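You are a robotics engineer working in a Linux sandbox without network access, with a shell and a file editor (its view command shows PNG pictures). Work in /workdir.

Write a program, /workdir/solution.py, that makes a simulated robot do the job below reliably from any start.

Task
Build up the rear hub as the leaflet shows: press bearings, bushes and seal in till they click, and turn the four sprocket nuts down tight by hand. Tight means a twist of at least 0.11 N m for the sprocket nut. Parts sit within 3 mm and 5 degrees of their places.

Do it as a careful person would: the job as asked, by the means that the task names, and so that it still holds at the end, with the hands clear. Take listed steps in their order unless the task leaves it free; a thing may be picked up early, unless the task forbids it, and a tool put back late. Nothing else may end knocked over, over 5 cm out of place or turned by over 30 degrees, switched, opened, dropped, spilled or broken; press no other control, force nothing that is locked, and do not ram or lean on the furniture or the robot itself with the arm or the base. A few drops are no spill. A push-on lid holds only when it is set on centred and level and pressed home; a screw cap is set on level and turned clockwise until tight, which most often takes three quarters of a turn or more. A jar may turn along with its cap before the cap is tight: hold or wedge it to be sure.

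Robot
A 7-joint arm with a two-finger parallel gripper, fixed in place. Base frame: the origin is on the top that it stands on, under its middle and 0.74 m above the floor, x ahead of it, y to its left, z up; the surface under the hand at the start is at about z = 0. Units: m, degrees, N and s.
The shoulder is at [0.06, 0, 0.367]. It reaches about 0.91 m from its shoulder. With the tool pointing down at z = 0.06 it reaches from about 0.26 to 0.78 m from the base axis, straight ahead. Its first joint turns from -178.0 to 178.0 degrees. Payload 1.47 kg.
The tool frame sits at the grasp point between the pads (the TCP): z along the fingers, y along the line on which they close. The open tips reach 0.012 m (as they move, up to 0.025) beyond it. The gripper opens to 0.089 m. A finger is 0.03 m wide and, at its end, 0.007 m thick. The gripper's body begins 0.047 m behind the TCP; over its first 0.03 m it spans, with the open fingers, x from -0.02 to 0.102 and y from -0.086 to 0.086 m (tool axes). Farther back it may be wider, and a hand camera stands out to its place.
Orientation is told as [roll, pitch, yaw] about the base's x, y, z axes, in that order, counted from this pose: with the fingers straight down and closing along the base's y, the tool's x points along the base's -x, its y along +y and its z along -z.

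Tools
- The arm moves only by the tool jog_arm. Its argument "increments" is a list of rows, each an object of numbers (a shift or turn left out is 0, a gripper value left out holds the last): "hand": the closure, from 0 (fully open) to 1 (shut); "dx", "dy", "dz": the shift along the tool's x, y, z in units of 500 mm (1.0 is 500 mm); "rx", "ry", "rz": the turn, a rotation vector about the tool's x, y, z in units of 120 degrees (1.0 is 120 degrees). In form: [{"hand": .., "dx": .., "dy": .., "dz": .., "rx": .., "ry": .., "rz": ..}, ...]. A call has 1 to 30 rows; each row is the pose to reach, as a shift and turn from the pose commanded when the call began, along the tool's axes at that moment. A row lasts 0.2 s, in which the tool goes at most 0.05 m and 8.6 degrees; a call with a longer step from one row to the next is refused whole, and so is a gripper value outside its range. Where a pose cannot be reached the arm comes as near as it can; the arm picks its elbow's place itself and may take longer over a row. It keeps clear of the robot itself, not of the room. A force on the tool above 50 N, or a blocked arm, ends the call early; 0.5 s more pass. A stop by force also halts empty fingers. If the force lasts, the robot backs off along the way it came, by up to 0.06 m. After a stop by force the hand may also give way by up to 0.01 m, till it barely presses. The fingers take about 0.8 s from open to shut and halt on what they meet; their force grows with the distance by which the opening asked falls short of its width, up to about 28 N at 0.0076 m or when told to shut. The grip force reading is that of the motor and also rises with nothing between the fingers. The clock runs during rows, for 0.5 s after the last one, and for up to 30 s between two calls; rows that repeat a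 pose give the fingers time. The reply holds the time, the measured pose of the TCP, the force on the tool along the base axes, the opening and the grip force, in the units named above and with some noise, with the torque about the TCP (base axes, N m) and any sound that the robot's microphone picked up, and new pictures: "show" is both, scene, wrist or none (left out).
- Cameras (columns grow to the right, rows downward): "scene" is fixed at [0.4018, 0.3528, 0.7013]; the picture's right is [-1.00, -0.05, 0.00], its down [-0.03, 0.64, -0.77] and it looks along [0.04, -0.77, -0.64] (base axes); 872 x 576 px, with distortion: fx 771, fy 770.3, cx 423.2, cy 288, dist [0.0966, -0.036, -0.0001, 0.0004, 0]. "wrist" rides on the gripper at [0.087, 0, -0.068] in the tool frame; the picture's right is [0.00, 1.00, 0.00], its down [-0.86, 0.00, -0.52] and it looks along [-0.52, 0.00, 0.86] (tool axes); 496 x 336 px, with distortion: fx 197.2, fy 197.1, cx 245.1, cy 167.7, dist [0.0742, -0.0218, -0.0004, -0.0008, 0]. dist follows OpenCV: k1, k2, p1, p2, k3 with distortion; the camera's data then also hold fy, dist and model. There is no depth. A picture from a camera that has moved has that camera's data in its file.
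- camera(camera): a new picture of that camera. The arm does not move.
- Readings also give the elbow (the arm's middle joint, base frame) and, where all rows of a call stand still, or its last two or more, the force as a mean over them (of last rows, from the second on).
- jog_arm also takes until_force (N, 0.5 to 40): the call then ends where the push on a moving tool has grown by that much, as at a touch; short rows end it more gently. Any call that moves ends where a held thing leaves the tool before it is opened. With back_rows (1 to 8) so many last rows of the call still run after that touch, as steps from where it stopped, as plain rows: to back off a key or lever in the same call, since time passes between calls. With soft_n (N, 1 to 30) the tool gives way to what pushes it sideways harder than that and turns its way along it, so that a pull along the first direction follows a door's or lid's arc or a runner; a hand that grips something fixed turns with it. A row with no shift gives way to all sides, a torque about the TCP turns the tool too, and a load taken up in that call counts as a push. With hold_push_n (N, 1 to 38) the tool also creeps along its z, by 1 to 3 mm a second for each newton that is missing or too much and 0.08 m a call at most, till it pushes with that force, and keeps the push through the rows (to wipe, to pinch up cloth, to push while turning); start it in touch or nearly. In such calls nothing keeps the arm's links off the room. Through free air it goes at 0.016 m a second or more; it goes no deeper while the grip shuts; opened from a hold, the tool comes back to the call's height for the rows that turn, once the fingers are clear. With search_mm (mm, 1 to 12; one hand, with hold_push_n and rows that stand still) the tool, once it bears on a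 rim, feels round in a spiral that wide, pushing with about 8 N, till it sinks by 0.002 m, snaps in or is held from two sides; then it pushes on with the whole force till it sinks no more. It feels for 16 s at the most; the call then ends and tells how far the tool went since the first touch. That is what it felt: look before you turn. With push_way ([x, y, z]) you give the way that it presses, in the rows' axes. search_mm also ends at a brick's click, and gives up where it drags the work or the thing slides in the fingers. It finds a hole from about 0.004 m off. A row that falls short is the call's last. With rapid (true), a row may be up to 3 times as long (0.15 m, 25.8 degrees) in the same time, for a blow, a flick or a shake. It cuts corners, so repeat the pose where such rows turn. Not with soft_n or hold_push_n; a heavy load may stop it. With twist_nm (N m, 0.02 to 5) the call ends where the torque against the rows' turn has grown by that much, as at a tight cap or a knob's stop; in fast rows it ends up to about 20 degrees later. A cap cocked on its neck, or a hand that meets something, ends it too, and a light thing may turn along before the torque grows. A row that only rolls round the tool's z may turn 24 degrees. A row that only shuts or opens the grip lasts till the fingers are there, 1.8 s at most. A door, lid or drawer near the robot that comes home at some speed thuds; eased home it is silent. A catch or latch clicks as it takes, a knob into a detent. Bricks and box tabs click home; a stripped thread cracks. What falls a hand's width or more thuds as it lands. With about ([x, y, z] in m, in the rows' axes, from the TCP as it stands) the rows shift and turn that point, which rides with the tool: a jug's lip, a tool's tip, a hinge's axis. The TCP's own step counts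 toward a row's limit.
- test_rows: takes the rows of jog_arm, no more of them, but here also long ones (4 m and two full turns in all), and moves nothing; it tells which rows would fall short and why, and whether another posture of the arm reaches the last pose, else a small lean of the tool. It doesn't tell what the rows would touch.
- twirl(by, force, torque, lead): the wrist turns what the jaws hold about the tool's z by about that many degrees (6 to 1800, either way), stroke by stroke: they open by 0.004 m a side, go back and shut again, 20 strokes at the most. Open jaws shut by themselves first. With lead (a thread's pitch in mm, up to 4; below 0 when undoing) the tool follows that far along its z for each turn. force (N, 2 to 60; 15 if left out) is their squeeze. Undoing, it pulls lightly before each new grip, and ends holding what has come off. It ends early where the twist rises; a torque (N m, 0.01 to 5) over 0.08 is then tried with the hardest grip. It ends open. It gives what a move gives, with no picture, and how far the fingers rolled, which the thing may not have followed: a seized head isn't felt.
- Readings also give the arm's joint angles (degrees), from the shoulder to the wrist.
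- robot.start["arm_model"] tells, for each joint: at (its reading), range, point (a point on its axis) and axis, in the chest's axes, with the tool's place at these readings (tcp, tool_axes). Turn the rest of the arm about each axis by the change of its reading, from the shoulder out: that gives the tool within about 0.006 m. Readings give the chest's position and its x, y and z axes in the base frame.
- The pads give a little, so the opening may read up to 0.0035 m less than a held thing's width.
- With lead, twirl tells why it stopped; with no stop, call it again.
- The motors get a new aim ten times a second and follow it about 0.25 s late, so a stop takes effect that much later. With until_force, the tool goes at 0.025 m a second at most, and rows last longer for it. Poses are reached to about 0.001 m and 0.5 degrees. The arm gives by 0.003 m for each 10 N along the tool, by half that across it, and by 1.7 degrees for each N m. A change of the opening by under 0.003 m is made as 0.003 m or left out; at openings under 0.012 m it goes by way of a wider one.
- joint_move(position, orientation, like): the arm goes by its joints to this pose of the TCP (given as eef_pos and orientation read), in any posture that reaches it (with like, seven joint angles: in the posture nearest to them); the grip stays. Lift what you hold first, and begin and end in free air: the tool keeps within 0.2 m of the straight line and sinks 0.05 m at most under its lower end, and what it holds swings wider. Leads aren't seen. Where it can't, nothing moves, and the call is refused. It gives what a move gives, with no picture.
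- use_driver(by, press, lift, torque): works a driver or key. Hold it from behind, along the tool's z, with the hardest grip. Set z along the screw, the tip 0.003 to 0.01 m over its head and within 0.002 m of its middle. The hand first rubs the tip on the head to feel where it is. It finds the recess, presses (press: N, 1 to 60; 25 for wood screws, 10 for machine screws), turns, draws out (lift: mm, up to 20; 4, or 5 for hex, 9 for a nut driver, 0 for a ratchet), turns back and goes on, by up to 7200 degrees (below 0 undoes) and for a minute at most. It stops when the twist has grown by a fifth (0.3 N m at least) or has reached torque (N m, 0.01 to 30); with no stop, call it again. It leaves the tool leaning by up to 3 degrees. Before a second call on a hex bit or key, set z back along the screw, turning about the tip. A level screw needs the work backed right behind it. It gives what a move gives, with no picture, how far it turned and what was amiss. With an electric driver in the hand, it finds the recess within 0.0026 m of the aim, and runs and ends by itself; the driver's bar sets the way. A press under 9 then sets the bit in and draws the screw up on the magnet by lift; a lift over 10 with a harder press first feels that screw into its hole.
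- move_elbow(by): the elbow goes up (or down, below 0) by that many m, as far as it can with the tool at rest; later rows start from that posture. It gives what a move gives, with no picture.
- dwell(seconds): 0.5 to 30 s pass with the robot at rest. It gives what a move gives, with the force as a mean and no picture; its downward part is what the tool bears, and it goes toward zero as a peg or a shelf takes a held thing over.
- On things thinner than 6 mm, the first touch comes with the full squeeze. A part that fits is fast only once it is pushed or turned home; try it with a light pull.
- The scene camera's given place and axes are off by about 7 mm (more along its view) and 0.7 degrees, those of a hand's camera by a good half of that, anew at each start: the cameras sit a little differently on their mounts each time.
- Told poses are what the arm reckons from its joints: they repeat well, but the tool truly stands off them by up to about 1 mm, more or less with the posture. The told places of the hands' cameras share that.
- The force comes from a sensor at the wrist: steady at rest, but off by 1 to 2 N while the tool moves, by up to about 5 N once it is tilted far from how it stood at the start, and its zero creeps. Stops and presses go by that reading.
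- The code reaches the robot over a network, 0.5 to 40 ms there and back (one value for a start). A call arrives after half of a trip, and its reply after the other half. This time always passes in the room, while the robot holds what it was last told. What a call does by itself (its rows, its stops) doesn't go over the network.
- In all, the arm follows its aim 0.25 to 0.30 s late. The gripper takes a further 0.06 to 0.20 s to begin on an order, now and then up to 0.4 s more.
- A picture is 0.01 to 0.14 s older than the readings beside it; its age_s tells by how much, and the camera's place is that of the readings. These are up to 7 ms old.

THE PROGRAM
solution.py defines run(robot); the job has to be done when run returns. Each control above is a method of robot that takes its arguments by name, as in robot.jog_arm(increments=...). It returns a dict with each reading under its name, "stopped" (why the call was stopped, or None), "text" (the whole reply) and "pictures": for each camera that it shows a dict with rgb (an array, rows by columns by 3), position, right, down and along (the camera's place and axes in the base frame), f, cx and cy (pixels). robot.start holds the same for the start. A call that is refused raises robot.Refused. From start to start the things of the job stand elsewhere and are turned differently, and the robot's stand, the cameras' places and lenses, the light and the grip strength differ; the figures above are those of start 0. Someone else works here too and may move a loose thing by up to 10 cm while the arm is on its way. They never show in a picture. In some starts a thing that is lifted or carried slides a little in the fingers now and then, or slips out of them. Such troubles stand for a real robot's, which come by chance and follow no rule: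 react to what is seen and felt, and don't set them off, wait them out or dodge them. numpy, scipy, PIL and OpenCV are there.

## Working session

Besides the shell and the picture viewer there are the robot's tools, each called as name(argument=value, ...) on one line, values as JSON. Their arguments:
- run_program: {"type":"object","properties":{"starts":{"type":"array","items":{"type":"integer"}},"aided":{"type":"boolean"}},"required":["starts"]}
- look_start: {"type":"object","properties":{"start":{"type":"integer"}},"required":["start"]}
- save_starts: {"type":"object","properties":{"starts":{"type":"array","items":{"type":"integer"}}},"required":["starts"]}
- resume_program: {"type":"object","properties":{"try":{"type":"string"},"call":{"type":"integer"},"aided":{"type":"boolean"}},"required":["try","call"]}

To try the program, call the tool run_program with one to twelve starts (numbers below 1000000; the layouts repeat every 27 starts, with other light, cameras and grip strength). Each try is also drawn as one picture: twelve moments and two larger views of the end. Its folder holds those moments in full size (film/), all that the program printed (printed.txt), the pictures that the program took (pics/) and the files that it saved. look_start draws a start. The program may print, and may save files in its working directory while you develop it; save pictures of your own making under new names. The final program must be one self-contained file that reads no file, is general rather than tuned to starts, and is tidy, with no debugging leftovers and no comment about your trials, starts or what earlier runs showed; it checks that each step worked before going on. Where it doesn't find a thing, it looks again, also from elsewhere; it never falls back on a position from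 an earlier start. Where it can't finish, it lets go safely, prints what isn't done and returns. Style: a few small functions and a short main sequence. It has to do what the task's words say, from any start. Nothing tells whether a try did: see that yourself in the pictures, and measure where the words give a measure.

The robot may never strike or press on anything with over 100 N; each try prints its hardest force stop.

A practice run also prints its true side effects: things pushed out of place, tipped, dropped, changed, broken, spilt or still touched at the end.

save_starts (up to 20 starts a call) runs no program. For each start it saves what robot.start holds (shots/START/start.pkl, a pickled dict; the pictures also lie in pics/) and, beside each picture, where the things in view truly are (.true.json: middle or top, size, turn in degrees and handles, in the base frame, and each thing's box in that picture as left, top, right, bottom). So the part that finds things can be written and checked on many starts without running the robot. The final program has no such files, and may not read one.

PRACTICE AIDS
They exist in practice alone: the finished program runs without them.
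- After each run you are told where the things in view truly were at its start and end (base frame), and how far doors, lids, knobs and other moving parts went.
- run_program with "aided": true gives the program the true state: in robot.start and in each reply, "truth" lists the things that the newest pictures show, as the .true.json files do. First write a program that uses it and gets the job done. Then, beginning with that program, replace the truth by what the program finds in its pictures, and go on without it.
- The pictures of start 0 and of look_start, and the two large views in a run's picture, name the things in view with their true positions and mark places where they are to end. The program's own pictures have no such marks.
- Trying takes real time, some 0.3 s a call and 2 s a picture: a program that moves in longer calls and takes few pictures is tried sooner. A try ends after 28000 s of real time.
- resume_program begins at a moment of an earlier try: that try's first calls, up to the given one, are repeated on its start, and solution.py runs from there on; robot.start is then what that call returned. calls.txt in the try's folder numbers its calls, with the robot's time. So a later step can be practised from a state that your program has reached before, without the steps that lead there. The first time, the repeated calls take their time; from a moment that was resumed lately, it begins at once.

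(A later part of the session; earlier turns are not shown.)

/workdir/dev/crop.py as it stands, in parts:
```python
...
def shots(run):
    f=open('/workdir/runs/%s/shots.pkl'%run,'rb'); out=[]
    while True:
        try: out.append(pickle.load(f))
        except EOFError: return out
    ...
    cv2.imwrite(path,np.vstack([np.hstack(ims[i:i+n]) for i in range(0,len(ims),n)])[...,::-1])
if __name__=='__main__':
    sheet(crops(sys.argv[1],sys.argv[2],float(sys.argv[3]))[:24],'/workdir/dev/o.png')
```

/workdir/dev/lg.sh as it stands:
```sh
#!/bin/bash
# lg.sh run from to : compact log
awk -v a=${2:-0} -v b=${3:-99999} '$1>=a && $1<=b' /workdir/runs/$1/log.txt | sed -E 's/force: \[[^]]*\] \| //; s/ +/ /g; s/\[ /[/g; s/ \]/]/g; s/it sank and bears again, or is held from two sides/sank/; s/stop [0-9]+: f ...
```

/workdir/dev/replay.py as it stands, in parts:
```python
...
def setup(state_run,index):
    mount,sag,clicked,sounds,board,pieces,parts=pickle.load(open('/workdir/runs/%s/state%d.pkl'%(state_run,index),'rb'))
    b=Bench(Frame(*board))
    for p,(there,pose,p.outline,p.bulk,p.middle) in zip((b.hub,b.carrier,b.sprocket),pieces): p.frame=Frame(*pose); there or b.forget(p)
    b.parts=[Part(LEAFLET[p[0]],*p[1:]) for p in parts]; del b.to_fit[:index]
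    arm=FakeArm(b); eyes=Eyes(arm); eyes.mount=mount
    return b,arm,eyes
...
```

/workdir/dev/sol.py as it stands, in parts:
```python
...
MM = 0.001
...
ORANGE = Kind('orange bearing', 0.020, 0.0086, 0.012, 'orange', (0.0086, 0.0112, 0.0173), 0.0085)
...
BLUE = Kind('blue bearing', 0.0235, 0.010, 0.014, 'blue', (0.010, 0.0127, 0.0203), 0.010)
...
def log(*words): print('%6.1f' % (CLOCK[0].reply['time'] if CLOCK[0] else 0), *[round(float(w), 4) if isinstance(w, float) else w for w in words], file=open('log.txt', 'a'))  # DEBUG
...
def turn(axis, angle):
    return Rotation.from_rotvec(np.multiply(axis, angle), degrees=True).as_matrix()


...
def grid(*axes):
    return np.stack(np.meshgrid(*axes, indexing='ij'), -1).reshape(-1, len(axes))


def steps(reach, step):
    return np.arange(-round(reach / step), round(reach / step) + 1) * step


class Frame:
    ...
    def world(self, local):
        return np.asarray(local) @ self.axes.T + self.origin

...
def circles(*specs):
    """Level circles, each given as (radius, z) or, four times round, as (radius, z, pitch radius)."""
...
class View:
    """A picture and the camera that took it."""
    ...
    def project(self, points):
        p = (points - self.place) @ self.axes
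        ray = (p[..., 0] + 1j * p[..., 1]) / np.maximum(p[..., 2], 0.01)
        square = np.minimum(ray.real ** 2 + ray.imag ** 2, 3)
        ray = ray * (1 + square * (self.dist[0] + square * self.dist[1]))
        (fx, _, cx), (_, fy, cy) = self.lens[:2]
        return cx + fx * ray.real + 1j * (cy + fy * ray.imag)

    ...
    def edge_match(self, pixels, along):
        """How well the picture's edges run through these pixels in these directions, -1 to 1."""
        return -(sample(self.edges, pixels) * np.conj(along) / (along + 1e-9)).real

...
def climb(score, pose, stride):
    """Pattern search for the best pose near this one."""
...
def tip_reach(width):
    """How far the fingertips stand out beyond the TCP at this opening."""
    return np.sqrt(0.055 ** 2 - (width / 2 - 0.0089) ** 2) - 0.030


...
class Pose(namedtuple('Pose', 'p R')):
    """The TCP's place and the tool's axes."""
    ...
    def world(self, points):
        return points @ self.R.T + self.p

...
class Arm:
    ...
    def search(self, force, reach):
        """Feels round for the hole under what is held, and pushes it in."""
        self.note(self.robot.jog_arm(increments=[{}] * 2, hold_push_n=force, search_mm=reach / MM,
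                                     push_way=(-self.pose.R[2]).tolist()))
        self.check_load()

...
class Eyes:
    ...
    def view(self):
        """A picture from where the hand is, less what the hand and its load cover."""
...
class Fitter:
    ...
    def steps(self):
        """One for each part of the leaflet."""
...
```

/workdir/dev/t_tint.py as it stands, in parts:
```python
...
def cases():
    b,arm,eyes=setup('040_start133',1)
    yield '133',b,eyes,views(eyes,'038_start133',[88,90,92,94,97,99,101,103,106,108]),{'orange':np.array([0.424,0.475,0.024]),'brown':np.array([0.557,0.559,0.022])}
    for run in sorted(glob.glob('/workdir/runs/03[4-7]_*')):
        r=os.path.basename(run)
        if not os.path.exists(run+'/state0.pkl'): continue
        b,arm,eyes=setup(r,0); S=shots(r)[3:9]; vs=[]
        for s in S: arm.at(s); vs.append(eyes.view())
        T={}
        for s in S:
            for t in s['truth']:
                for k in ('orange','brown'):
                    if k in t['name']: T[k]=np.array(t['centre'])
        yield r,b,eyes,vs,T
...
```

run_program(starts=[136,137,138,139,140,141,142,143,144,145,146,147], aided=true)

```text
start 136: the program ran to its end; ended at 1392 s after 483 calls; force stops 0; side effects: none; picture: runs/041_start136/film.png
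truly, at the start (base frame, m): rear hub middle [0.39, -0.307, 0.056], turned -45.0 degrees; dark spacer tube middle [0.351, -0.581, 0.025], turned 83.0 degrees; sprocket carrier middle [0.564, -0.444, 0.043], turned -45.0 degrees; short axle collar middle [0.219, -0.459, 0.014], turned 136.0 degrees; gold chain sprocket middle [0.237, -0.156, 0.035], turned -45.0 degrees; orange wheel bearing middle [0.409, -0.466, 0.024], turned -45.0 degrees; rubber drive bush middle [0.34, -0.462, 0.028], turned -6.0 degrees; rubber drive bush middle [0.395, -0.543, 0.028], turned -130.0 degrees; rubber drive bush middle [0.425, -0.578, 0.028], turned -45.0 degrees; rubber drive bush middle [0.508, -0.702, 0.01], turned -169.0 degrees; blue carrier bearing middle [0.462, -0.519, 0.025], turned -45.0 degrees; brown dust seal middle [0.591, -0.567, 0.018], turned 120.0 degrees; sprocket nut middle [0.129, -0.224, 0.024], turned 165.0 degrees; sprocket nut middle [0.121, -0.269, 0.024], turned -45.0 degrees; sprocket nut middle [0.133, -0.335, 0.024], turned 162.0 degrees; sprocket nut middle [0.233, -0.379, 0.024], turned 25.0 degrees
truly, at the end (base frame, m): rear hub middle [0.39, -0.307, 0.056], turned -45.0 degrees; sprocket carrier middle [0.389, -0.307, 0.104], turned -45.0 degrees; short axle collar middle [0.389, -0.307, 0.124], turned -43.0 degrees; gold chain sprocket middle [0.389, -0.307, 0.112], turned -135.0 degrees; blue carrier bearing middle [0.389, -0.307, 0.105], turned -36.0 degrees; brown dust seal middle [0.389, -0.307, 0.116], turned 171.0 degrees; sprocket nut middle [0.441, -0.307, 0.121], turned 176.0 degrees; sprocket nut middle [0.389, -0.359, 0.121], turned -31.0 degrees; sprocket nut middle [0.337, -0.308, 0.121], turned 178.0 degrees; sprocket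 nut middle [0.389, -0.255, 0.121], turned 30.0 degrees; hub parts board middle [0.355, -0.343, 0.016], turned -45.0 degrees; hub leaflet middle [0.562, -0.13, 0.133], turned -38.0 degrees
Trying again: the fingers missed the drive bush
The hub is built.

start 137: the program ran to its end; ended at 570 s after 332 calls; force stops 1, the hardest at 54 N; side effects: none; picture: runs/041_start137/film.png
truly, at the start (base frame, m): rear hub middle [0.311, -0.47, 0.056], turned 135.0 degrees; dark spacer tube middle [0.363, -0.261, 0.043], turned 35.0 degrees; sprocket carrier middle [0.138, -0.332, 0.043], turned 135.0 degrees; short axle collar middle [0.602, -0.468, 0.03], turned -78.0 degrees; gold chain sprocket middle [0.463, -0.622, 0.035], turned 135.0 degrees; orange wheel bearing middle [0.294, -0.311, 0.024], turned 135.0 degrees; rubber drive bush middle [0.358, -0.316, 0.028], turned 29.0 degrees; rubber drive bush middle [0.321, -0.242, 0.028], turned 135.0 degrees; rubber drive bush middle [0.33, -0.17, 0.014], turned -141.0 degrees; rubber drive bush middle [0.173, -0.097, 0.012], turned -59.0 degrees; blue carrier bearing middle [0.241, -0.258, 0.025], turned 135.0 degrees; brown dust seal middle [0.157, -0.182, 0.022], turned -158.0 degrees; sprocket nut middle [0.62, -0.55, 0.024], turned 135.0 degrees; sprocket nut middle [0.58, -0.51, 0.024], turned 135.0 degrees; sprocket nut middle [0.552, -0.482, 0.024], turned -162.0 degrees; sprocket nut middle [0.465, -0.38, 0.024], turned -35.0 degrees
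truly, at the end (base frame, m): rear hub middle [0.311, -0.468, 0.056], turned 133.0 degrees; sprocket carrier middle [0.311, -0.468, 0.104], turned 134.0 degrees; short axle collar middle [0.602, -0.468, 0.03], turned -78.0 degrees; gold chain sprocket middle [0.463, -0.622, 0.035], turned 135.0 degrees; orange wheel bearing middle [0.311, -0.468, 0.087], turned 124.0 degrees; blue carrier bearing middle [0.311, -0.469, 0.12], turned 126.0 degrees; brown dust seal middle [0.157, -0.182, 0.022], turned -158.0 degrees; sprocket nut middle [0.62, -0.551, 0.024], turned 135.0 degrees; sprocket nut middle [0.58, -0.51, 0.024], turned 135.0 degrees; sprocket nut middle [0.552, -0.482, 0.024], turned -162.0 degrees; sprocket nut middle [0.465, -0.38, 0.024], turned -35.0 degrees; hub parts board middle [0.347, -0.435, 0.016], turned 135.0 degrees; hub leaflet middle [0.171, -0.675, 0.133], turned 135.0 degrees
Trying again: the drive bush is not where it was
Trying again: the part slipped in the fingers
Stopped: the blue bearing does not go home.
Not done: blue bearing, dust seal, sprocket, sprocket nut, sprocket nut, sprocket nut, sprocket nut, axle collar

start 138: the program ran to its end; ended at 1437 s after 505 calls; force stops 0; side effects: none; picture: runs/041_start138/film.png
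truly, at the start (base frame, m): rear hub middle [0.565, -0.098, 0.056], turned 179.0 degrees; dark spacer tube middle [0.555, 0.054, 0.043], turned 172.0 degrees; sprocket carrier middle [0.344, -0.119, 0.043], turned 179.0 degrees; short axle collar middle [0.676, 0.138, 0.014], turned 175.0 degrees; gold chain sprocket middle [0.78, -0.102, 0.035], turned 179.0 degrees; orange wheel bearing middle [0.442, 0.004, 0.024], turned 179.0 degrees; rubber drive bush middle [0.523, 0.111, 0.028], turned -165.0 degrees; rubber drive bush middle [0.466, 0.132, 0.012], turned -2.0 degrees; rubber drive bush middle [0.353, 0.074, 0.028], turned 179.0 degrees; rubber drive bush middle [0.249, 0.074, 0.028], turned 48.0 degrees; blue carrier bearing middle [0.367, 0.006, 0.025], turned 179.0 degrees; brown dust seal middle [0.289, 0.007, 0.022], turned 179.0 degrees; sprocket nut middle [0.812, 0.098, 0.024], turned -15.0 degrees; sprocket nut middle [0.76, 0.114, 0.009], turned 1.0 degrees; sprocket nut middle [0.722, 0.041, 0.024], turned 29.0 degrees; sprocket nut middle [0.621, 0.046, 0.024], turned -84.0 degrees
truly, at the end (base frame, m): rear hub middle [0.565, -0.098, 0.056], turned 179.0 degrees; sprocket carrier middle [0.565, -0.098, 0.104], turned 179.0 degrees; short axle collar middle [0.565, -0.098, 0.124], turned 64.0 degrees; gold chain sprocket middle [0.565, -0.099, 0.112], turned -91.0 degrees; blue carrier bearing middle [0.565, -0.098, 0.105], turned 169.0 degrees; brown dust seal middle [0.565, -0.098, 0.116], turned -179.0 degrees; sprocket nut middle [0.527, -0.134, 0.121], turned -59.0 degrees; sprocket nut middle [0.601, -0.136, 0.121], turned 122.0 degrees; sprocket nut middle [0.529, -0.061, 0.121], turned 2.0 degrees; sprocket nut middle [0.603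, -0.062, 0.121], turned -117.0 degrees; hub parts board middle [0.566, -0.048, 0.016], turned 179.0 degrees; hub leaflet middle [0.516, -0.375, 0.133], turned -177.0 degrees
The hub is built.

start 139: the program ran to its end; ended at 1383 s after 477 calls; force stops 0; side effects: none; picture: runs/041_start139/film.png
truly, at the start (base frame, m): rear hub middle [0.358, -0.279, 0.056], turned -45.0 degrees; dark spacer tube middle [0.286, -0.553, 0.011], turned -46.0 degrees; sprocket carrier middle [0.531, -0.416, 0.043], turned -45.0 degrees; short axle collar middle [0.111, -0.368, 0.014], turned 131.0 degrees; gold chain sprocket middle [0.206, -0.127, 0.035], turned -45.0 degrees; orange wheel bearing middle [0.313, -0.415, 0.024], turned 111.0 degrees; rubber drive bush middle [0.3, -0.478, 0.028], turned 38.0 degrees; rubber drive bush middle [0.349, -0.507, 0.028], turned -45.0 degrees; rubber drive bush middle [0.382, -0.573, 0.028], turned 59.0 degrees; rubber drive bush middle [0.451, -0.658, 0.01], turned 180.0 degrees; blue carrier bearing middle [0.429, -0.491, 0.025], turned -45.0 degrees; brown dust seal middle [0.501, -0.563, 0.022], turned 23.0 degrees; sprocket nut middle [0.049, -0.199, 0.024], turned -45.0 degrees; sprocket nut middle [0.057, -0.269, 0.024], turned 173.0 degrees; sprocket nut middle [0.129, -0.279, 0.024], turned -45.0 degrees; sprocket nut middle [0.175, -0.301, 0.024], turned 12.0 degrees
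truly, at the end (base frame, m): rear hub middle [0.358, -0.279, 0.056], turned -45.0 degrees; sprocket carrier middle [0.357, -0.279, 0.104], turned -45.0 degrees; short axle collar middle [0.357, -0.279, 0.124], turned -104.0 degrees; gold chain sprocket middle [0.357, -0.28, 0.112], turned -135.0 degrees; blue carrier bearing middle [0.357, -0.279, 0.105], turned -35.0 degrees; brown dust seal middle [0.357, -0.279, 0.116], turned 33.0 degrees; sprocket nut middle [0.409, -0.279, 0.121], turned -33.0 degrees; sprocket nut middle [0.357, -0.331, 0.121], turned -152.0 degrees; sprocket nut middle [0.305, -0.279, 0.121], turned -31.0 degrees; sprocket nut middle [0.358, -0.227, 0.121], turned 29.0 degrees; hub parts board middle [0.322, -0.314, 0.016], turned -45.0 degrees; hub leaflet middle [0.506, -0.044, 0.133], turned -39.0 degrees
The hub is built.

start 140: the program ran to its end; ended at 1425 s after 514 calls; force stops 0; side effects: none; picture: runs/041_start140/film.png
truly, at the start (base frame, m): rear hub middle [0.546, 0.102, 0.056], turned -2.0 degrees; dark spacer tube middle [0.479, -0.044, 0.043], turned 175.0 degrees; sprocket carrier middle [0.767, 0.121, 0.043], turned -2.0 degrees; short axle collar middle [0.59, -0.044, 0.03], turned 126.0 degrees; gold chain sprocket middle [0.331, 0.108, 0.035], turned -2.0 degrees; orange wheel bearing middle [0.668, -0.002, 0.024], turned -2.0 degrees; rubber drive bush middle [0.636, -0.069, 0.028], turned -2.0 degrees; rubber drive bush middle [0.712, -0.096, 0.028], turned 147.0 degrees; rubber drive bush middle [0.756, -0.072, 0.028], turned -2.0 degrees; rubber drive bush middle [0.884, -0.106, 0.012], turned -90.0 degrees; blue carrier bearing middle [0.743, -0.004, 0.025], turned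 -2.0 degrees; brown dust seal middle [0.872, 0.04, 0.017], turned -95.0 degrees; sprocket nut middle [0.289, -0.092, 0.024], turned -170.0 degrees; sprocket nut middle [0.338, -0.042, 0.024], turned 12.0 degrees; sprocket nut middle [0.364, -0.089, 0.024], turned -113.0 degrees; sprocket nut middle [0.494, -0.104, 0.024], turned -140.0 degrees
truly, at the end (base frame, m): rear hub middle [0.546, 0.101, 0.056], turned -2.0 degrees; sprocket carrier middle [0.546, 0.101, 0.104], turned -2.0 degrees; short axle collar middle [0.546, 0.101, 0.124], turned 146.0 degrees; gold chain sprocket middle [0.547, 0.101, 0.112], turned -92.0 degrees; blue carrier bearing middle [0.546, 0.101, 0.105], turned 13.0 degrees; brown dust seal middle [0.546, 0.101, 0.116], turned -86.0 degrees; sprocket nut middle [0.582, 0.063, 0.121], turned -156.0 degrees; sprocket nut middle [0.508, 0.066, 0.121], turned 24.0 degrees; sprocket nut middle [0.511, 0.139, 0.121], turned -96.0 degrees; sprocket nut middle [0.584, 0.137, 0.121], turned -131.0 degrees; hub parts board middle [0.545, 0.052, 0.016], turned -2.0 degrees; hub leaflet middle [0.601, 0.376, 0.133], turned 3.0 degrees
Trying again: the part slipped in the fingers
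Trying again: the part slipped in the fingers
The hub is built.

start 141: the program ran to its end; ended at 1411 s after 489 calls; force stops 0; side effects: none; picture: runs/041_start141/film.png
truly, at the start (base frame, m): rear hub middle [0.464, -0.243, 0.056], turned -45.0 degrees; dark spacer tube middle [0.278, -0.286, 0.043], turned 124.0 degrees; sprocket carrier middle [0.637, -0.381, 0.043], turned -45.0 degrees; short axle collar middle [0.383, -0.509, 0.014], turned 140.0 degrees; gold chain sprocket middle [0.312, -0.091, 0.035], turned -45.0 degrees; orange wheel bearing middle [0.482, -0.402, 0.024], turned -45.0 degrees; rubber drive bush middle [0.374, -0.395, 0.028], turned 172.0 degrees; rubber drive bush middle [0.455, -0.472, 0.028], turned -45.0 degrees; rubber drive bush middle [0.463, -0.532, 0.028], turned 87.0 degrees; rubber drive bush middle [0.559, -0.622, 0.014], turned 33.0 degrees; blue carrier bearing middle [0.535, -0.455, 0.025], turned -45.0 degrees; brown dust seal middle [0.653, -0.525, 0.015], turned 165.0 degrees; sprocket nut middle [0.155, -0.163, 0.024], turned -45.0 degrees; sprocket nut middle [0.182, -0.246, 0.024], turned -180.0 degrees; sprocket nut middle [0.202, -0.294, 0.006], turned 51.0 degrees; sprocket nut middle [0.26, -0.354, 0.006], turned -100.0 degrees
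truly, at the end (base frame, m): rear hub middle [0.464, -0.244, 0.056], turned -45.0 degrees; sprocket carrier middle [0.464, -0.244, 0.104], turned -46.0 degrees; short axle collar middle [0.464, -0.244, 0.124], turned -75.0 degrees; gold chain sprocket middle [0.464, -0.244, 0.112], turned -136.0 degrees; blue carrier bearing middle [0.464, -0.244, 0.105], turned -32.0 degrees; brown dust seal middle [0.464, -0.244, 0.116], turned 176.0 degrees; sprocket nut middle [0.516, -0.244, 0.121], turned -17.0 degrees; sprocket nut middle [0.463, -0.296, 0.121], turned -166.0 degrees; sprocket nut middle [0.412, -0.243, 0.121], turned 143.0 degrees; sprocket nut middle [0.464, -0.192, 0.121], turned -17.0 degrees; hub parts board middle [0.429, -0.279, 0.016], turned -45.0 degrees; hub leaflet middle [0.612, -0.022, 0.133], turned -53.0 degrees
The hub is built.

start 142: the program ran to its end; ended at 1406 s after 512 calls; force stops 0; side effects: none; picture: runs/041_start142/film.png
truly, at the start (base frame, m): rear hub middle [0.412, -0.351, 0.056], turned -53.0 degrees; dark spacer tube middle [0.083, -0.366, 0.043], turned 156.0 degrees; sprocket carrier middle [0.531, -0.487, 0.043], turned -45.0 degrees; short axle collar middle [0.126, -0.331, 0.03], turned 83.0 degrees; gold chain sprocket middle [0.206, -0.197, 0.035], turned -45.0 degrees; orange wheel bearing middle [0.375, -0.508, 0.024], turned -45.0 degrees; rubber drive bush middle [0.277, -0.53, 0.028], turned -4.0 degrees; rubber drive bush middle [0.341, -0.607, 0.028], turned -66.0 degrees; rubber drive bush middle [0.391, -0.62, 0.028], turned -45.0 degrees; rubber drive bush middle [0.411, -0.698, 0.028], turned 127.0 degrees; blue carrier bearing middle [0.429, -0.561, 0.025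], turned -45.0 degrees; brown dust seal middle [0.484, -0.617, 0.022], turned -45.0 degrees; sprocket nut middle [0.049, -0.269, 0.024], turned -45.0 degrees; sprocket nut middle [0.089, -0.31, 0.024], turned -45.0 degrees; sprocket nut middle [0.1, -0.408, 0.006], turned -82.0 degrees; sprocket nut middle [0.19, -0.467, 0.024], turned 68.0 degrees
truly, at the end (base frame, m): rear hub middle [0.412, -0.351, 0.056], turned -53.0 degrees; sprocket carrier middle [0.412, -0.351, 0.104], turned -54.0 degrees; short axle collar middle [0.412, -0.35, 0.124], turned 117.0 degrees; gold chain sprocket middle [0.412, -0.351, 0.112], turned 36.0 degrees; blue carrier bearing middle [0.412, -0.351, 0.105], turned -33.0 degrees; brown dust seal middle [0.412, -0.351, 0.116], turned -39.0 degrees; sprocket nut middle [0.463, -0.358, 0.121], turned -19.0 degrees; sprocket nut middle [0.404, -0.402, 0.121], turned -53.0 degrees; sprocket nut middle [0.36, -0.343, 0.121], turned -46.0 degrees; sprocket nut middle [0.419, -0.299, 0.121], turned 89.0 degrees; hub parts board middle [0.322, -0.385, 0.016], turned -45.0 degrees; hub leaflet middle [0.573, -0.197, 0.133], turned -48.0 degrees
Trying again: the part slipped in the fingers
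Trying again: the part slipped in the fingers
The hub is built.

start 143: the program ran to its end; ended at 1482 s after 518 calls; force stops 0; side effects: none; picture: runs/041_start143/film.png
truly, at the start (base frame, m): rear hub middle [0.479, -0.222, 0.056], turned -46.0 degrees; dark spacer tube middle [0.476, -0.454, 0.043], turned 53.0 degrees; sprocket carrier middle [0.651, -0.361, 0.043], turned -46.0 degrees; short axle collar middle [0.345, -0.344, 0.03], turned -19.0 degrees; gold chain sprocket middle [0.329, -0.068, 0.035], turned -46.0 degrees; orange wheel bearing middle [0.468, -0.371, 0.024], turned 43.0 degrees; rubber drive bush middle [0.4, -0.394, 0.028], turned 92.0 degrees; rubber drive bush middle [0.391, -0.506, 0.012], turned -92.0 degrees; rubber drive bush middle [0.448, -0.549, 0.01], turned -82.0 degrees; rubber drive bush middle [0.591, -0.614, 0.01], turned 68.0 degrees; blue carrier bearing middle [0.547, -0.434, 0.025], turned -46.0 degrees; brown dust seal middle [0.613, -0.483, 0.022], turned 70.0 degrees; sprocket nut middle [0.163, -0.186, 0.024], turned -55.0 degrees; sprocket nut middle [0.211, -0.179, 0.024], turned -46.0 degrees; sprocket nut middle [0.213, -0.237, 0.024], turned 78.0 degrees; sprocket nut middle [0.285, -0.309, 0.024], turned -170.0 degrees
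truly, at the end (base frame, m): rear hub middle [0.476, -0.223, 0.056], turned -48.0 degrees; sprocket carrier middle [0.476, -0.223, 0.104], turned -48.0 degrees; short axle collar middle [0.477, -0.223, 0.124], turned 3.0 degrees; gold chain sprocket middle [0.476, -0.223, 0.112], turned -138.0 degrees; blue carrier bearing middle [0.476, -0.223, 0.105], turned -28.0 degrees; brown dust seal middle [0.476, -0.223, 0.116], turned 81.0 degrees; sprocket nut middle [0.528, -0.226, 0.121], turned -40.0 degrees; sprocket nut middle [0.473, -0.275, 0.121], turned -61.0 degrees; sprocket nut middle [0.424, -0.221, 0.121], turned 103.0 degrees; sprocket nut middle [0.479, -0.172, 0.121], turned -163.0 degrees; hub parts board middle [0.443, -0.257, 0.016], turned -46.0 degrees; hub leaflet middle [0.671, -0.082, 0.133], turned -46.0 degrees
The hub is built.

start 144: the program ran to its end; ended at 1388 s after 450 calls; force stops 0; side effects: none; picture: runs/041_start144/film.png
truly, at the start (base frame, m): rear hub middle [0.404, -0.281, 0.056], turned 39.0 degrees; dark spacer tube middle [0.431, -0.454, 0.043], turned -148.0 degrees; sprocket carrier middle [0.566, -0.452, 0.043], turned -45.0 degrees; short axle collar middle [0.294, -0.448, 0.03], turned -45.0 degrees; gold chain sprocket middle [0.241, -0.162, 0.035], turned -45.0 degrees; orange wheel bearing middle [0.354, -0.44, 0.024], turned 41.0 degrees; rubber drive bush middle [0.318, -0.491, 0.028], turned -15.0 degrees; rubber drive bush middle [0.391, -0.52, 0.028], turned -92.0 degrees; rubber drive bush middle [0.405, -0.617, 0.028], turned -129.0 degrees; rubber drive bush middle [0.438, -0.638, 0.028], turned -49.0 degrees; blue carrier bearing middle [0.464, -0.526, 0.025],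 turned -45.0 degrees; brown dust seal middle [0.519, -0.581, 0.022], turned -45.0 degrees; sprocket nut middle [0.084, -0.234, 0.024], turned -45.0 degrees; sprocket nut middle [0.125, -0.303, 0.024], turned 109.0 degrees; sprocket nut middle [0.121, -0.356, 0.006], turned 140.0 degrees; sprocket nut middle [0.19, -0.374, 0.024], turned 1.0 degrees
truly, at the end (base frame, m): rear hub middle [0.403, -0.281, 0.056], turned 40.0 degrees; sprocket carrier middle [0.403, -0.281, 0.104], turned -51.0 degrees; short axle collar middle [0.403, -0.282, 0.124], turned -23.0 degrees; gold chain sprocket middle [0.402, -0.282, 0.112], turned -141.0 degrees; blue carrier bearing middle [0.403, -0.281, 0.105], turned -32.0 degrees; brown dust seal middle [0.403, -0.281, 0.116], turned -34.0 degrees; sprocket nut middle [0.454, -0.286, 0.121], turned -27.0 degrees; sprocket nut middle [0.398, -0.333, 0.121], turned 131.0 degrees; sprocket nut middle [0.351, -0.276, 0.121], turned -147.0 degrees; sprocket nut middle [0.408, -0.229, 0.121], turned 15.0 degrees; hub parts board middle [0.358, -0.349, 0.016], turned -45.0 degrees; hub leaflet middle [0.585, -0.133, 0.133], turned -48.0 degrees
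The hub is built.

start 145: the program ran to its end; ended at 131 s after 84 calls; force stops 0; side effects: none; picture: runs/041_start145/film.png
truly, at the start (base frame, m): rear hub middle [0.407, -0.208, 0.056], turned 63.0 degrees; dark spacer tube middle [0.359, -0.359, 0.043], turned -122.0 degrees; sprocket carrier middle [0.564, -0.383, 0.043], turned -45.0 degrees; short axle collar middle [0.429, -0.518, 0.03], turned 54.0 degrees; gold chain sprocket middle [0.238, -0.094, 0.035], turned -45.0 degrees; orange wheel bearing middle [0.408, -0.405, 0.024], turned -45.0 degrees; rubber drive bush middle [0.338, -0.395, 0.028], turned -125.0 degrees; rubber drive bush middle [0.36, -0.545, 0.012], turned -44.0 degrees; rubber drive bush middle [0.402, -0.551, 0.028], turned -136.0 degrees; rubber drive bush middle [0.534, -0.599, 0.01], turned -145.0 degrees; blue carrier bearing middle [0.461, -0.458, 0.025], turned -45.0 degrees; brown dust seal middle [0.516, -0.513, 0.022], turned -45.0 degrees; sprocket nut middle [0.076, -0.21, 0.024], turned -76.0 degrees; sprocket nut middle [0.14, -0.205, 0.024], turned 145.0 degrees; sprocket nut middle [0.191, -0.251, 0.024], turned -160.0 degrees; sprocket nut middle [0.202, -0.397, 0.006], turned 178.0 degrees
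truly, at the end (base frame, m): rear hub middle [0.413, -0.202, 0.056], turned 60.0 degrees; dark spacer tube middle [0.414, -0.202, 0.055], turned -113.0 degrees; sprocket carrier middle [0.564, -0.383, 0.043], turned -45.0 degrees; short axle collar middle [0.429, -0.518, 0.03], turned 54.0 degrees; gold chain sprocket middle [0.238, -0.094, 0.035], turned -45.0 degrees; orange wheel bearing middle [0.413, -0.202, 0.093], turned -32.0 degrees; rubber drive bush middle [0.338, -0.395, 0.028], turned -125.0 degrees; rubber drive bush middle [0.36, -0.545, 0.012], turned -44.0 degrees; rubber drive bush middle [0.402, -0.551, 0.028], turned -136.0 degrees; rubber drive bush middle [0.534, -0.599, 0.01], turned -145.0 degrees; blue carrier bearing middle [0.461, -0.458, 0.025], turned -45.0 degrees; brown dust seal middle [0.516, -0.513, 0.022], turned -45.0 degrees; sprocket nut middle [0.077, -0.21, 0.024], turned -76.0 degrees; sprocket nut middle [0.14, -0.205, 0.024], turned 145.0 degrees; sprocket nut middle [0.191, -0.251, 0.024], turned -160.0 degrees; sprocket nut middle [0.202, -0.397, 0.006], turned 178.0 degrees
Stopped: the orange bearing does not go home.
Not done: orange bearing, drive bush, drive bush, drive bush, drive bush, carrier, blue bearing, dust seal, sprocket, sprocket nut, sprocket nut, sprocket nut, sprocket nut, axle collar

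start 146: the program ran to its end; ended at 1499 s after 558 calls; force stops 0; side effects: none; picture: runs/041_start146/film.png
truly, at the start (base frame, m): rear hub middle [0.303, 0.386, 0.056], turned 49.0 degrees; dark spacer tube middle [0.482, 0.276, 0.043], turned -161.0 degrees; sprocket carrier middle [0.427, 0.569, 0.043], turned 49.0 degrees; short axle collar middle [0.422, 0.153, 0.014], turned -133.0 degrees; gold chain sprocket middle [0.162, 0.223, 0.035], turned 49.0 degrees; orange wheel bearing middle [0.46, 0.415, 0.024], turned 49.0 degrees; rubber drive bush middle [0.452, 0.348, 0.028], turned 171.0 degrees; rubber drive bush middle [0.569, 0.388, 0.028], turned -46.0 degrees; rubber drive bush middle [0.57, 0.439, 0.028], turned 49.0 degrees; rubber drive bush middle [0.696, 0.522, 0.01], turned 36.0 degrees; blue carrier bearing middle [0.509, 0.472, 0.025], turned 49.0 degrees; brown dust seal middle [0.581, 0.578, 0.017], turned 3.0 degrees; sprocket nut middle [0.31, 0.063, 0.009], turned -133.0 degrees; sprocket nut middle [0.298, 0.131, 0.024], turned -101.0 degrees; sprocket nut middle [0.367, 0.145, 0.024], turned 156.0 degrees; sprocket nut middle [0.48, 0.218, 0.006], turned -48.0 degrees
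truly, at the end (base frame, m): rear hub middle [0.303, 0.386, 0.056], turned 49.0 degrees; sprocket carrier middle [0.302, 0.385, 0.104], turned 49.0 degrees; short axle collar middle [0.302, 0.386, 0.124], turned 31.0 degrees; gold chain sprocket middle [0.302, 0.385, 0.112], turned 49.0 degrees; blue carrier bearing middle [0.302, 0.385, 0.105], turned 57.0 degrees; brown dust seal middle [0.302, 0.385, 0.116], turned 76.0 degrees; sprocket nut middle [0.306, 0.334, 0.121], turned 10.0 degrees; sprocket nut middle [0.299, 0.437, 0.121], turned -92.0 degrees; sprocket nut middle [0.354, 0.389, 0.121], turned 172.0 degrees; sprocket nut middle [0.251, 0.382, 0.121], turned -155.0 degrees; hub parts board middle [0.34, 0.353, 0.016], turned 49.0 degrees; hub leaflet middle [0.167, 0.608, 0.133], turned 43.0 degrees
Trying again: the fingers missed the sprocket nut
The hub is built.

start 147: the program ran to its end; ended at 1634 s after 616 calls; force stops 0; side effects: none; picture: runs/041_start147/film.png
truly, at the start (base frame, m): rear hub middle [0.522, 0.04, 0.056], turned -96.0 degrees; dark spacer tube middle [0.617, -0.112, 0.043], turned 38.0 degrees; sprocket carrier middle [0.764, 0.034, 0.043], turned 1.0 degrees; short axle collar middle [0.554, -0.223, 0.014], turned 5.0 degrees; gold chain sprocket middle [0.33, -0.001, 0.035], turned 1.0 degrees; orange wheel bearing middle [0.672, -0.093, 0.024], turned 1.0 degrees; rubber drive bush middle [0.605, -0.249, 0.01], turned 147.0 degrees; rubber drive bush middle [0.71, -0.217, 0.01], turned -64.0 degrees; rubber drive bush middle [0.731, -0.163, 0.028], turned -120.0 degrees; rubber drive bush middle [0.843, -0.238, 0.01], turned -51.0 degrees; blue carrier bearing middle [0.747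, -0.091, 0.025], turned 1.0 degrees; brown dust seal middle [0.865, -0.077, 0.022], turned -50.0 degrees; sprocket nut middle [0.274, -0.164, 0.024], turned 1.0 degrees; sprocket nut middle [0.343, -0.221, 0.006], turned -97.0 degrees; sprocket nut middle [0.411, -0.191, 0.024], turned -121.0 degrees; sprocket nut middle [0.504, -0.213, 0.009], turned -178.0 degrees
truly, at the end (base frame, m): rear hub middle [0.522, 0.039, 0.056], turned -96.0 degrees; sprocket carrier middle [0.522, 0.039, 0.104], turned -7.0 degrees; short axle collar middle [0.522, 0.04, 0.124], turned 110.0 degrees; gold chain sprocket middle [0.522, 0.04, 0.112], turned 83.0 degrees; blue carrier bearing middle [0.522, 0.039, 0.105], turned 5.0 degrees; brown dust seal middle [0.522, 0.039, 0.116], turned -42.0 degrees; sprocket nut middle [0.481, 0.007, 0.121], turned 17.0 degrees; sprocket nut middle [0.49, 0.08, 0.121], turned -42.0 degrees; sprocket nut middle [0.563, 0.072, 0.121], turned -102.0 degrees; sprocket nut middle [0.554, -0.001, 0.121], turned 45.0 degrees; hub parts board middle [0.546, -0.046, 0.016], turned 1.0 degrees; hub leaflet middle [0.607, 0.269, 0.133], turned 9.0 degrees
Trying again: the part slipped in the fingers
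Trying again: the part slipped in the fingers
Trying again: the fingers missed the blue bearing
The hub is built.
```

```bash
cd /workdir; W=230 dev/lg.sh 041_start145 30 140 | grep -v -E "refused|posture"; echo; W=230 dev/lg.sh 041_start137 480 600 | grep -v -E "refused|posture"
```

```text
 31.2 locate sprocket carrier 0.7575 [0.017 0.0496 0.0726] yaw 315.1279 [true arrier off [0.2 -0.7 -43.] tilt 0 yaw -45.0]
 31.2 blue bearing [0.4617 -0.4581 0.025] tilt 0 to 0 score 0.43
 31.2 orange bearing [0.4084 -0.4051 0.024] tilt 0 to 0 score 0.47
 31.2 dust seal [0.5164 -0.5134 0.022] tilt 0 to 0 score 0.77
 31.2 drive bush [0.3383 -0.3962 0.028] tilt 0 to 0 score 1.34
 31.2 axle collar [0.4299 -0.5185 0.03] tilt 0 to 0 score 0.79
 31.2 drive bush [0.3608 -0.5443 0.0123] tilt 90 to 139 score 1.01
 31.2 sprocket nut [0.2018 -0.3977 0.0055] tilt 180 to -180 score 1.22
 31.2 drive bush [0.4025 -0.5515 0.028] tilt 0 to 0 score 1.17
 31.2 sprocket nut [0.1916 -0.2512 0.0235] tilt 0 to 0 score 1.27
 31.2 drive bush [0.5343 -0.5984 0.01] tilt 0 to 0 score 1.24
 31.2 sprocket nut [0.1408 -0.2048 0.0235] tilt 0 to 0 score 1.15
 31.2 sprocket nut [0.0768 -0.2109 0.0235] tilt 0 to 0 score 1.06
 31.2 spacer tube [0.3588 -0.3604 0.043] tilt 0 to 0 score 2.21
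 31.2 == 0 spacer tube call 23
 38.7 confirm rear hub 0.745 [-0.0085 0.2322 0.0487] yaw -26.5786 [true ar hub off [0. -0.4 -56.] tilt 0 yaw 63.0]
 45.0 touch off 0.4249 F
 45.7 grasp [0. 0. 0.038] facing -0.0 tilt 0.0 0.035 None
 52.4 refit 1 spacer tube [0.3586 -0.3604 0.043] tilt 0 to 0 score 1.60 [-0.2 0. 0.] [true r tube off [-0.4 -1.4 0.] tilt 0 yaw -122.0]
 57.1 closed w 0.0218 27.8 [-0.4, 0.2, -0.1]
 63.1 confirm rear hub 0.7266 [0.2837 -0.3557 0.0287] yaw -26.5498 [true ar hub off [0.3 -0.8 -56.] tilt 0 yaw 63.0]
 69.0 lowered spacer tube sunk 2.9885 force: [0.0, 0.3, -0.5]
 72.0 on, short 0.1115 F
 74.1 == 1 orange bearing call 48
 74.1 grasp [0. 0. 0.0214] facing 0.0 tilt 0.0 0.053 None
 80.1 refit 1 orange bearing [0.4085 -0.4049 0.024] tilt 0 to 0 score 0.38 [0.1 0.2 0.] [true earing off [0.5 0.1 0.] tilt 0 yaw -45.0]
 84.7 closed w 0.0394 27.5 [0.0, 0.2, 0.0]
 89.4 confirm rear hub 0.7562 [0.1936 -0.1236 -0.0607] yaw -26.6105 [true ar hub off [0.5 -0.9 -56.] tilt 0 yaw 63.0]
 95.3 lowered orange bearing sunk 2.1541 F
 96.6 on, short 1.2459 F
 102.6 searched, short 0.5161 [-1.4 1.1] went: [-0.0014, 0.0009, -0.0001] | stop 2: sank
 109.0 touch off 8.0 F
 110.2 press 6 0.101 F
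 114.9 closed w 0.0 23.5 [-7.8, -8.2, 18.4]
 114.9 missed short 0.0118
 122.5 touch off 9.8 F
 124.9 press 34 0.1027 F
 127.4 press 38 0.1024 F
 129.7 press 40 0.1026 F

 488.2 entered carrier [-0.0609 -0.0433 7.4751] force: [-0.5, -1.3, -4.9]
 490.7 mounted carrier [-0.0609 -0.6433 -0.0249] force: [-0.3, -0.8, -3.4]
 502.5 touch off 0.0 F
 513.1 touch off 0.0 F
 514.2 == 7 blue bearing call 297
 514.2 grasp [0. 0. 0.02] facing 0.0 tilt 0.0 0.06 None
 520.9 refit 1 blue bearing [0.2425 -0.2588 0.025] tilt 0 to 0 score 0.38 [0.9 -1.2 0.] [true earing off [1.5 -0.8 -0.] tilt 0 yaw 135.0]
 526.1 closed w 0.0467 28.1 [-0.4, -0.6, 0.5]
 530.5 confirm rear hub 0.7344 [0.3333 -0.2077 0.4641] yaw 43.8402 [true ar hub off [1.1 0. -56.] tilt 0 yaw 133.0]
 537.0 lowered blue bearing sunk 2.7927 force: [-0.6, -1.3, -0.6]
 538.8 on, short 0.3073 F
 546.0 touch off 19.2 F
 547.2 press 6 0.1311 F
 552.8 closed w 0.0467 27.2 [-1.0, -1.1, 0.6]
 554.1 stuck F
 561.4 touch off 18.6 F
 564.4 press 34 0.1298 F
 567.0 press 38 0.1287 force: [-6.4, 10.5, 35.7]
 568.7 press 40 0.1289 stop 6: the force on the tool passed its limit at 54 N (the readings are from after the stop)
```

```bash
cd /workdir/dev; python - <<'E'
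from crop import *
tiles=[]
for run,name,t0 in (('041_start145','orange',79),('041_start137','blue',519)):
    for s in shots(run):
        if s['time']>t0:
            for t in s['truth']:
                if name in t['name'] or 'rear hub' in t['name']:
                    print(run,s['time'],t['name'],t['centre'],'tilt',t['tilt'],'local',((np.array(t['centre'])-s['p'])@s['R']*1e3).round(1))
            tiles.append(np.uint8(s['rgb']))
cv2.imwrite('o.png',np.vstack([np.hstack(tiles[:2]),np.hstack(tiles[2:4])])[...,::-1])
E
ls ../runs/041_start137/film; cat st_set.py
```

```text
041_start145 80.1 rear hub [0.407, -0.208, 0.056] tilt 0 local [-150.5 -127.8   49.7]
041_start145 80.1 orange wheel bearing [0.408, -0.405, 0.024] tilt 0 local [-0.8  0.1 82. ]
041_start145 89.4 rear hub [0.407, -0.208, 0.056] tilt 0 local [34.6 -0.1 99. ]
041_start145 89.4 orange wheel bearing [0.377, -0.19, 0.134] tilt 0 local [-0.1 -0.  20.9]
041_start137 520.9 rear hub [0.311, -0.468, 0.056] tilt 0 local [212.5  64.7  48.6]
041_start137 520.9 blue carrier bearing [0.241, -0.258, 0.025] tilt 0 local [ 0.5  0.8 79.6]
041_start137 530.5 rear hub [0.311, -0.468, 0.056] tilt 0 local [ 34.5   0.9 131.3]
041_start137 530.5 blue carrier bearing [0.294, -0.436, 0.167] tilt 0 local [-1.5  0.5 20.2]
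00_0s.png
01_29s.png
02_55s.png
03_79s.png
04_114s.png
05_143s.png
06_193s.png
07_247s.png
08_307s.png
09_390s.png
10_483s.png
11_570s.png
import glob,re,sys,collections
D=collections.defaultdict(list)
for f in sorted(sum((glob.glob('/workdir/runs/%s_*/log.txt'%r) for r in sys.argv[1:]),[])):
    L=open(f).read().split('\n')
    for i,l in enumerate(L):
        m=re.search(r'lowered (.*) sunk (\S+)',l)
        if m:
            e=dict(s=float(m[2]),f=f.split('/')[3])
            for l2 in L[i+1:i+4]:
                if 'lowered' in l2: break
                m2=re.search(r'on, short (\S+)',l2); m3=re.search(r'searched, short (\S+) \[\s*(\S+)\s+(\S+)\s*\]',l2)
                if m2: e['on']=float(m2[1])
                if m3: e['se']=(float(m3[1]),(float(m3[2])**2+float(m3[3])**2)**.5,'S' if 'sank' in l2 else '')
                if 'AGAIN' in l2: e['bad']=1
            D[m[1]].append(e)
import numpy as np
for k,E in D.items():
    on=np.array([e['on'] for e in E if 'on' in e and 'se' not in e]); print(k,len(E),'no search: on',np.percentile(on,[0,10,50,90,100]).round(1))
    print('   ',' '.join('%.1f/%s>%.1f(%.0f)%s%s'%(e['s'],'%.1f'%e['on'] if 'on' in e else '-',*e['se'],'!'*e.get('bad',0)) for e in E if 'se' in e))
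```

View /workdir/dev/o.png

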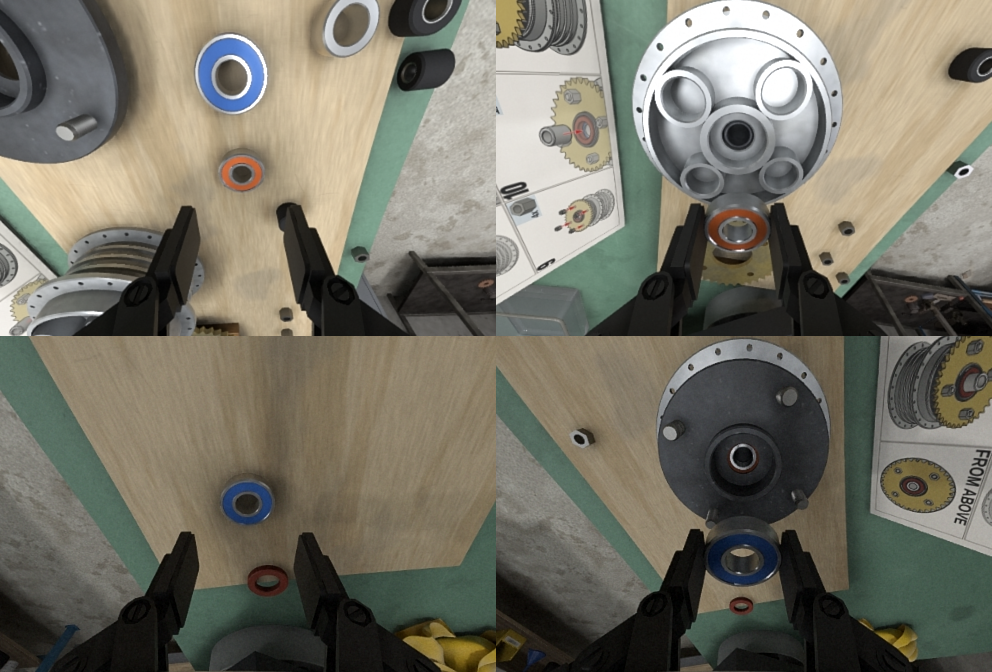

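```bash
cd /workdir/dev; cat > st_bear.py <<'E'
import glob,re,sys
for kind in ('orange','blue','dust'):
    out=[]
    for f in sorted(sum((glob.glob('/workdir/runs/%s_*/log.txt'%r) for r in sys.argv[1:]),[])):
        L=open(f).read().split('\n')
        for i,l in enumerate(L):
            m=re.search(r'lowered %s \S+ sunk (\S+)'%kind,l)
            if m:
                s='%.1f%s'%(float(m[1]),'F' if 'stop' in l else '')
                for l2 in L[i+1:i+8]:
                    if 'lowered' in l2 or '==' in l2: break
                    m2=re.search(r'on, short (\S+)',l2); m3=re.search(r'searched, short (\S+) \[\s*(\S+)\s+(\S+)\s*\]',l2); m4=re.search(r'touch off (\S+)',l2)
                    if m2: s+='/%.1f'%float(m2[1])
                    if m3: s+=' S%.1f(%.1f)'%(float(m3[1]),(float(m3[2])**2+float(m3[3])**2)**.5)
                    if m4: s+=' T%.1f'%float(m4[1])
                    if 'AGAIN' in l2: s+=' !'
                out.append((s,f.split('/')[3]))
    plain=[s for s,f in out if 'S' not in s and 'F' not in s and float(s.split('T')[1].split()[0])<2.5]
    print(kind,len(out),'plain',len(plain))
    for s,f in out:
        if s not in plain: print('    ',f,s)
E
python st_bear.py 028 030 034 035 036 037 040 041
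```

```text
orange 74 plain 29
     028_start0 1.9F/0.4 T1.4
     028_start11 2.2F/0.2 T1.2
     028_start24 0.5F S0.4(1.5) T1.5
     028_start26 1.8F/1.6 S0.4(1.9) T1.2
     028_start3 2.3F/0.2 T1.3
     028_start4 1.6F/1.8 S0.4(1.2) T1.4
     030_start33 0.5F S0.9(1.4) T1.5
     030_start34 1.7F/0.0 T1.3
     030_start37 1.5F/1.6 S0.4(0.9) T1.5
     030_start41 2.1F/0.7 T1.1
     030_start42 2.3/1.2 T11.6 !
     030_start42 2.2F/0.4 T1.2
     030_start45 1.8F/0.4 T1.3
     030_start48 1.6F/1.8 S0.5(0.9) T1.7
     034_start30 1.8F/1.5 S0.4(0.3) T1.3
     034_start35 3.0F/0.5 T1.0
     034_start37 3.2F/0.3 T1.4
     034_start39 1.7F/2.1 S0.4(0.7) T1.2
     034_start47 2.2F/0.3 T1.2
     034_start49 2.1F/1.3 S0.4(0.3) T1.2
     034_start50 2.3F/0.2 T1.2
     035_start101 -0.1F S0.4(1.3) T1.2
     035_start103 2.0F/1.5 S0.3(1.5) T1.5
     035_start105 2.5F/0.4 T1.2
     035_start108 1.7F/0.5 S0.0(0.2) T1.1
     035_start109 1.6F/1.4 S0.5(1.1) T1.2
     035_start111 1.3F/0.5 S0.5(0.4) T1.7
     037_start112 1.8F/0.3 T1.3
     037_start113 2.0F/1.4 S0.0(1.0) T1.2
     037_start116 1.9F/0.5 T1.3
     037_start118 1.4F/1.4 S0.3(1.1) T1.4
     037_start119 2.4F/0.2 T1.2
     037_start120 2.9F/0.6 S0.6(0.6) T1.5
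     037_start122 2.0F/0.2 T1.4
     037_start123 2.6/0.5 S0.6(0.6) T1.5
     040_start125 1.6F/0.5 T1.3
     040_start133 2.4/0.6 S0.3(0.7) T1.1
     041_start137 1.8F/0.6 S0.5(0.3) T9.0 T8.9
     041_start138 2.4F/0.0 T1.2
     041_start140 -2.7F S0.2(0.6) T1.2
     041_start141 1.4F/0.3 T1.3
     041_start142 2.8F/0.1 T1.0
     041_start143 2.3F/1.1 S0.3(1.3) T1.2
     041_start145 2.2F/1.2 S0.5(1.8) T8.0 T9.8
     041_start146 0.8F S0.2(1.2) T1.3
blue 66 plain 42
     028_start0 2.0F/2.2 S-0.5(1.1) T1.4
     028_start13 2.5F/1.0 T1.3
     030_start33 1.7F/-0.4 T1.5
     030_start42 2.5F/1.2 T18.4 !
     030_start45 2.6F/-0.5 T1.4
     030_start46 2.6/1.3 S-0.7(1.4) T1.4
     034_start30 1.4F/1.8 S-0.9(1.3) T1.5
     034_start37 2.3F/-0.7 T1.4
     034_start39 2.9/0.7 S-0.7(0.8) T1.4
     034_start50 2.4F/1.3 S-0.6(1.6) T1.5
     035_start100 2.8F/-0.9 T1.3
     035_start101 1.1F/2.6 S-0.7(1.7) T1.4
     035_start107 0.8F S-0.4(1.5) T1.6
     035_start108 2.5/0.5 S-0.8(1.0) T1.4
     035_start110 2.5/1.3 S-0.8(1.5) T1.4
     037_start116 2.6F/-0.7 T1.3
     037_start117 1.7/0.8 S-0.6(1.2) T1.4
     037_start118 2.6/1.0 S-0.5(1.1) T1.6
     037_start120 1.4F/-0.7 T1.8
     041_start137 2.8/0.3 T19.2 T18.6
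     041_start139 2.9/0.8 S-0.8(0.9) T1.2
     041_start141 1.3F/2.7 S-0.9(1.9) T1.3
     041_start143 3.5/1.4 S-0.9(1.5) T1.2
     041_start146 2.1F/-0.7 T1.5
dust 64 plain 41
     028_start4 2.6F/-0.6 T1.6
     030_start28 2.9F/-0.3 T1.6
     030_start33 1.2F/0.6 T2.1
     030_start34 1.5F/-0.9 T1.7
     030_start43 1.5F/1.4 S-0.9(3.7) T1.5
     030_start45 2.2/-0.8 T5.5
     030_start47 2.6F/-0.6 T1.8
     034_start37 1.8F/0.7 S-0.7(0.8) T1.5
     034_start43 1.5F/1.3 S-0.8(1.6) T1.7
     034_start45 1.7F/0.1 T1.7
     034_start47 1.6F/-0.8 T6.0 T1.6
     034_start50 2.9F/-0.1 T1.6
     034_start56 1.0F S-0.9(3.4) T1.4
     035_start100 1.1F/0.9 S-0.9(1.1) T1.5
     035_start101 1.4F/0.5 S-0.4(0.8) T6.0
     035_start102 0.9F S-0.6(1.5) T1.9
     035_start105 2.2F/-0.1 T1.7
     037_start112 2.0F/-0.4 T1.8
     037_start117 1.9F/-0.5 T1.7
     037_start118 1.3F/0.9 S-0.7(1.1) T1.8
     037_start120 1.7F/0.4 T2.1
     041_start139 1.5F/-0.8 T1.8
     041_start142 2.4F/-0.7 T1.3
```

```bash
cd /workdir/dev; cat > t_held.py <<'E'
from replay import *
from crop import shots
import os,time
def fit_held(view, pose, kind, middle):
    face = circles(*[(radius, -kind.height / 2) for radius in kind.edges])
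    def match(seats):
        points = face[:, None] @ turn(Y, seats[:, 2:]).transpose(0, 2, 1) + (middle + seats[:, :2] @ [X, Z])[:, None]
        pixels, ahead = view.project(pose.world(points))
        return view.edge_match(pixels, ahead - pixels).mean(1)
    seats = grid(steps(0.004, 0.0005), steps(0.003, 0.001), steps(24, 3))
    return climb(match, seats[match(seats).argmax()], [MM, MM, 2])
if __name__=='__main__':
  rows=[]
  for run in sorted(glob.glob('/workdir/runs/03[4-7]_*')+glob.glob('/workdir/runs/04[01]_*')):
    r=os.path.basename(run)
    if not os.path.exists(run+'/state0.pkl'): continue
    b,arm,eyes=setup(r,0); L=open(run+'/log.txt').read().split('\n')
    for s in shots(r):
        if s['load'] is None: continue
        for t in s['truth']:
            for name,kind in (('orange',ORANGE),('blue',BLUE)):
                loc=(np.array(t['centre'])-s['p'])@s['R']
                if name in t['name'] and np.linalg.norm(loc)<0.03:
                    middle=(tip_reach(s['width'])-kind.hold+kind.height/2)*Z
                    t0=time.time(); score,seat=fit_held(View(s,eyes.mount),Pose(s['p'],s['R']),kind,middle)
                    after=[l for l in L if l and s['time']<float(l[:6])<s['time']+30]
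                    res=' '.join(l[7:].replace('orange bearing ','').replace('blue bearing ','').strip()[:38].split(' force')[0] for l in after if any(w in l for w in ('lowered','searched')))
                    rows.append((name,score,*(seat[:2]*1e3),seat[2],*((loc-middle)*1e3),t['tilt']))
                    print('%-13s %-6s sc %.2f dx %5.2f dz %5.2f tilt %5.1f | true %5.1f %5.1f %5.1f %d | %s'%(r,*rows[-1],res))
  a=np.array([r[1:] for r in rows]); print('dx sd',a[:,1].std(),'mean',a[:,1].mean(),'err sd',(a[:,1]-a[:,4]).std(),(a[:,1]-a[:,4]).mean(),'tilt',a[:,3].mean(),a[:,3].std())
E
OMP_NUM_THREADS=1 python t_held.py | sort -k2,2 -k6,6n | cut -c1-170
```

```text
Traceback (most recent call last):
  File "/workdir/dev/t_held.py", line 26, in <module>
    after=[l for l in L if l and s['time']<float(l[:6])<s['time']+30]
                                           ~~~~~^^^^^^^
ValueError: could not convert string to float: 'width:'
```

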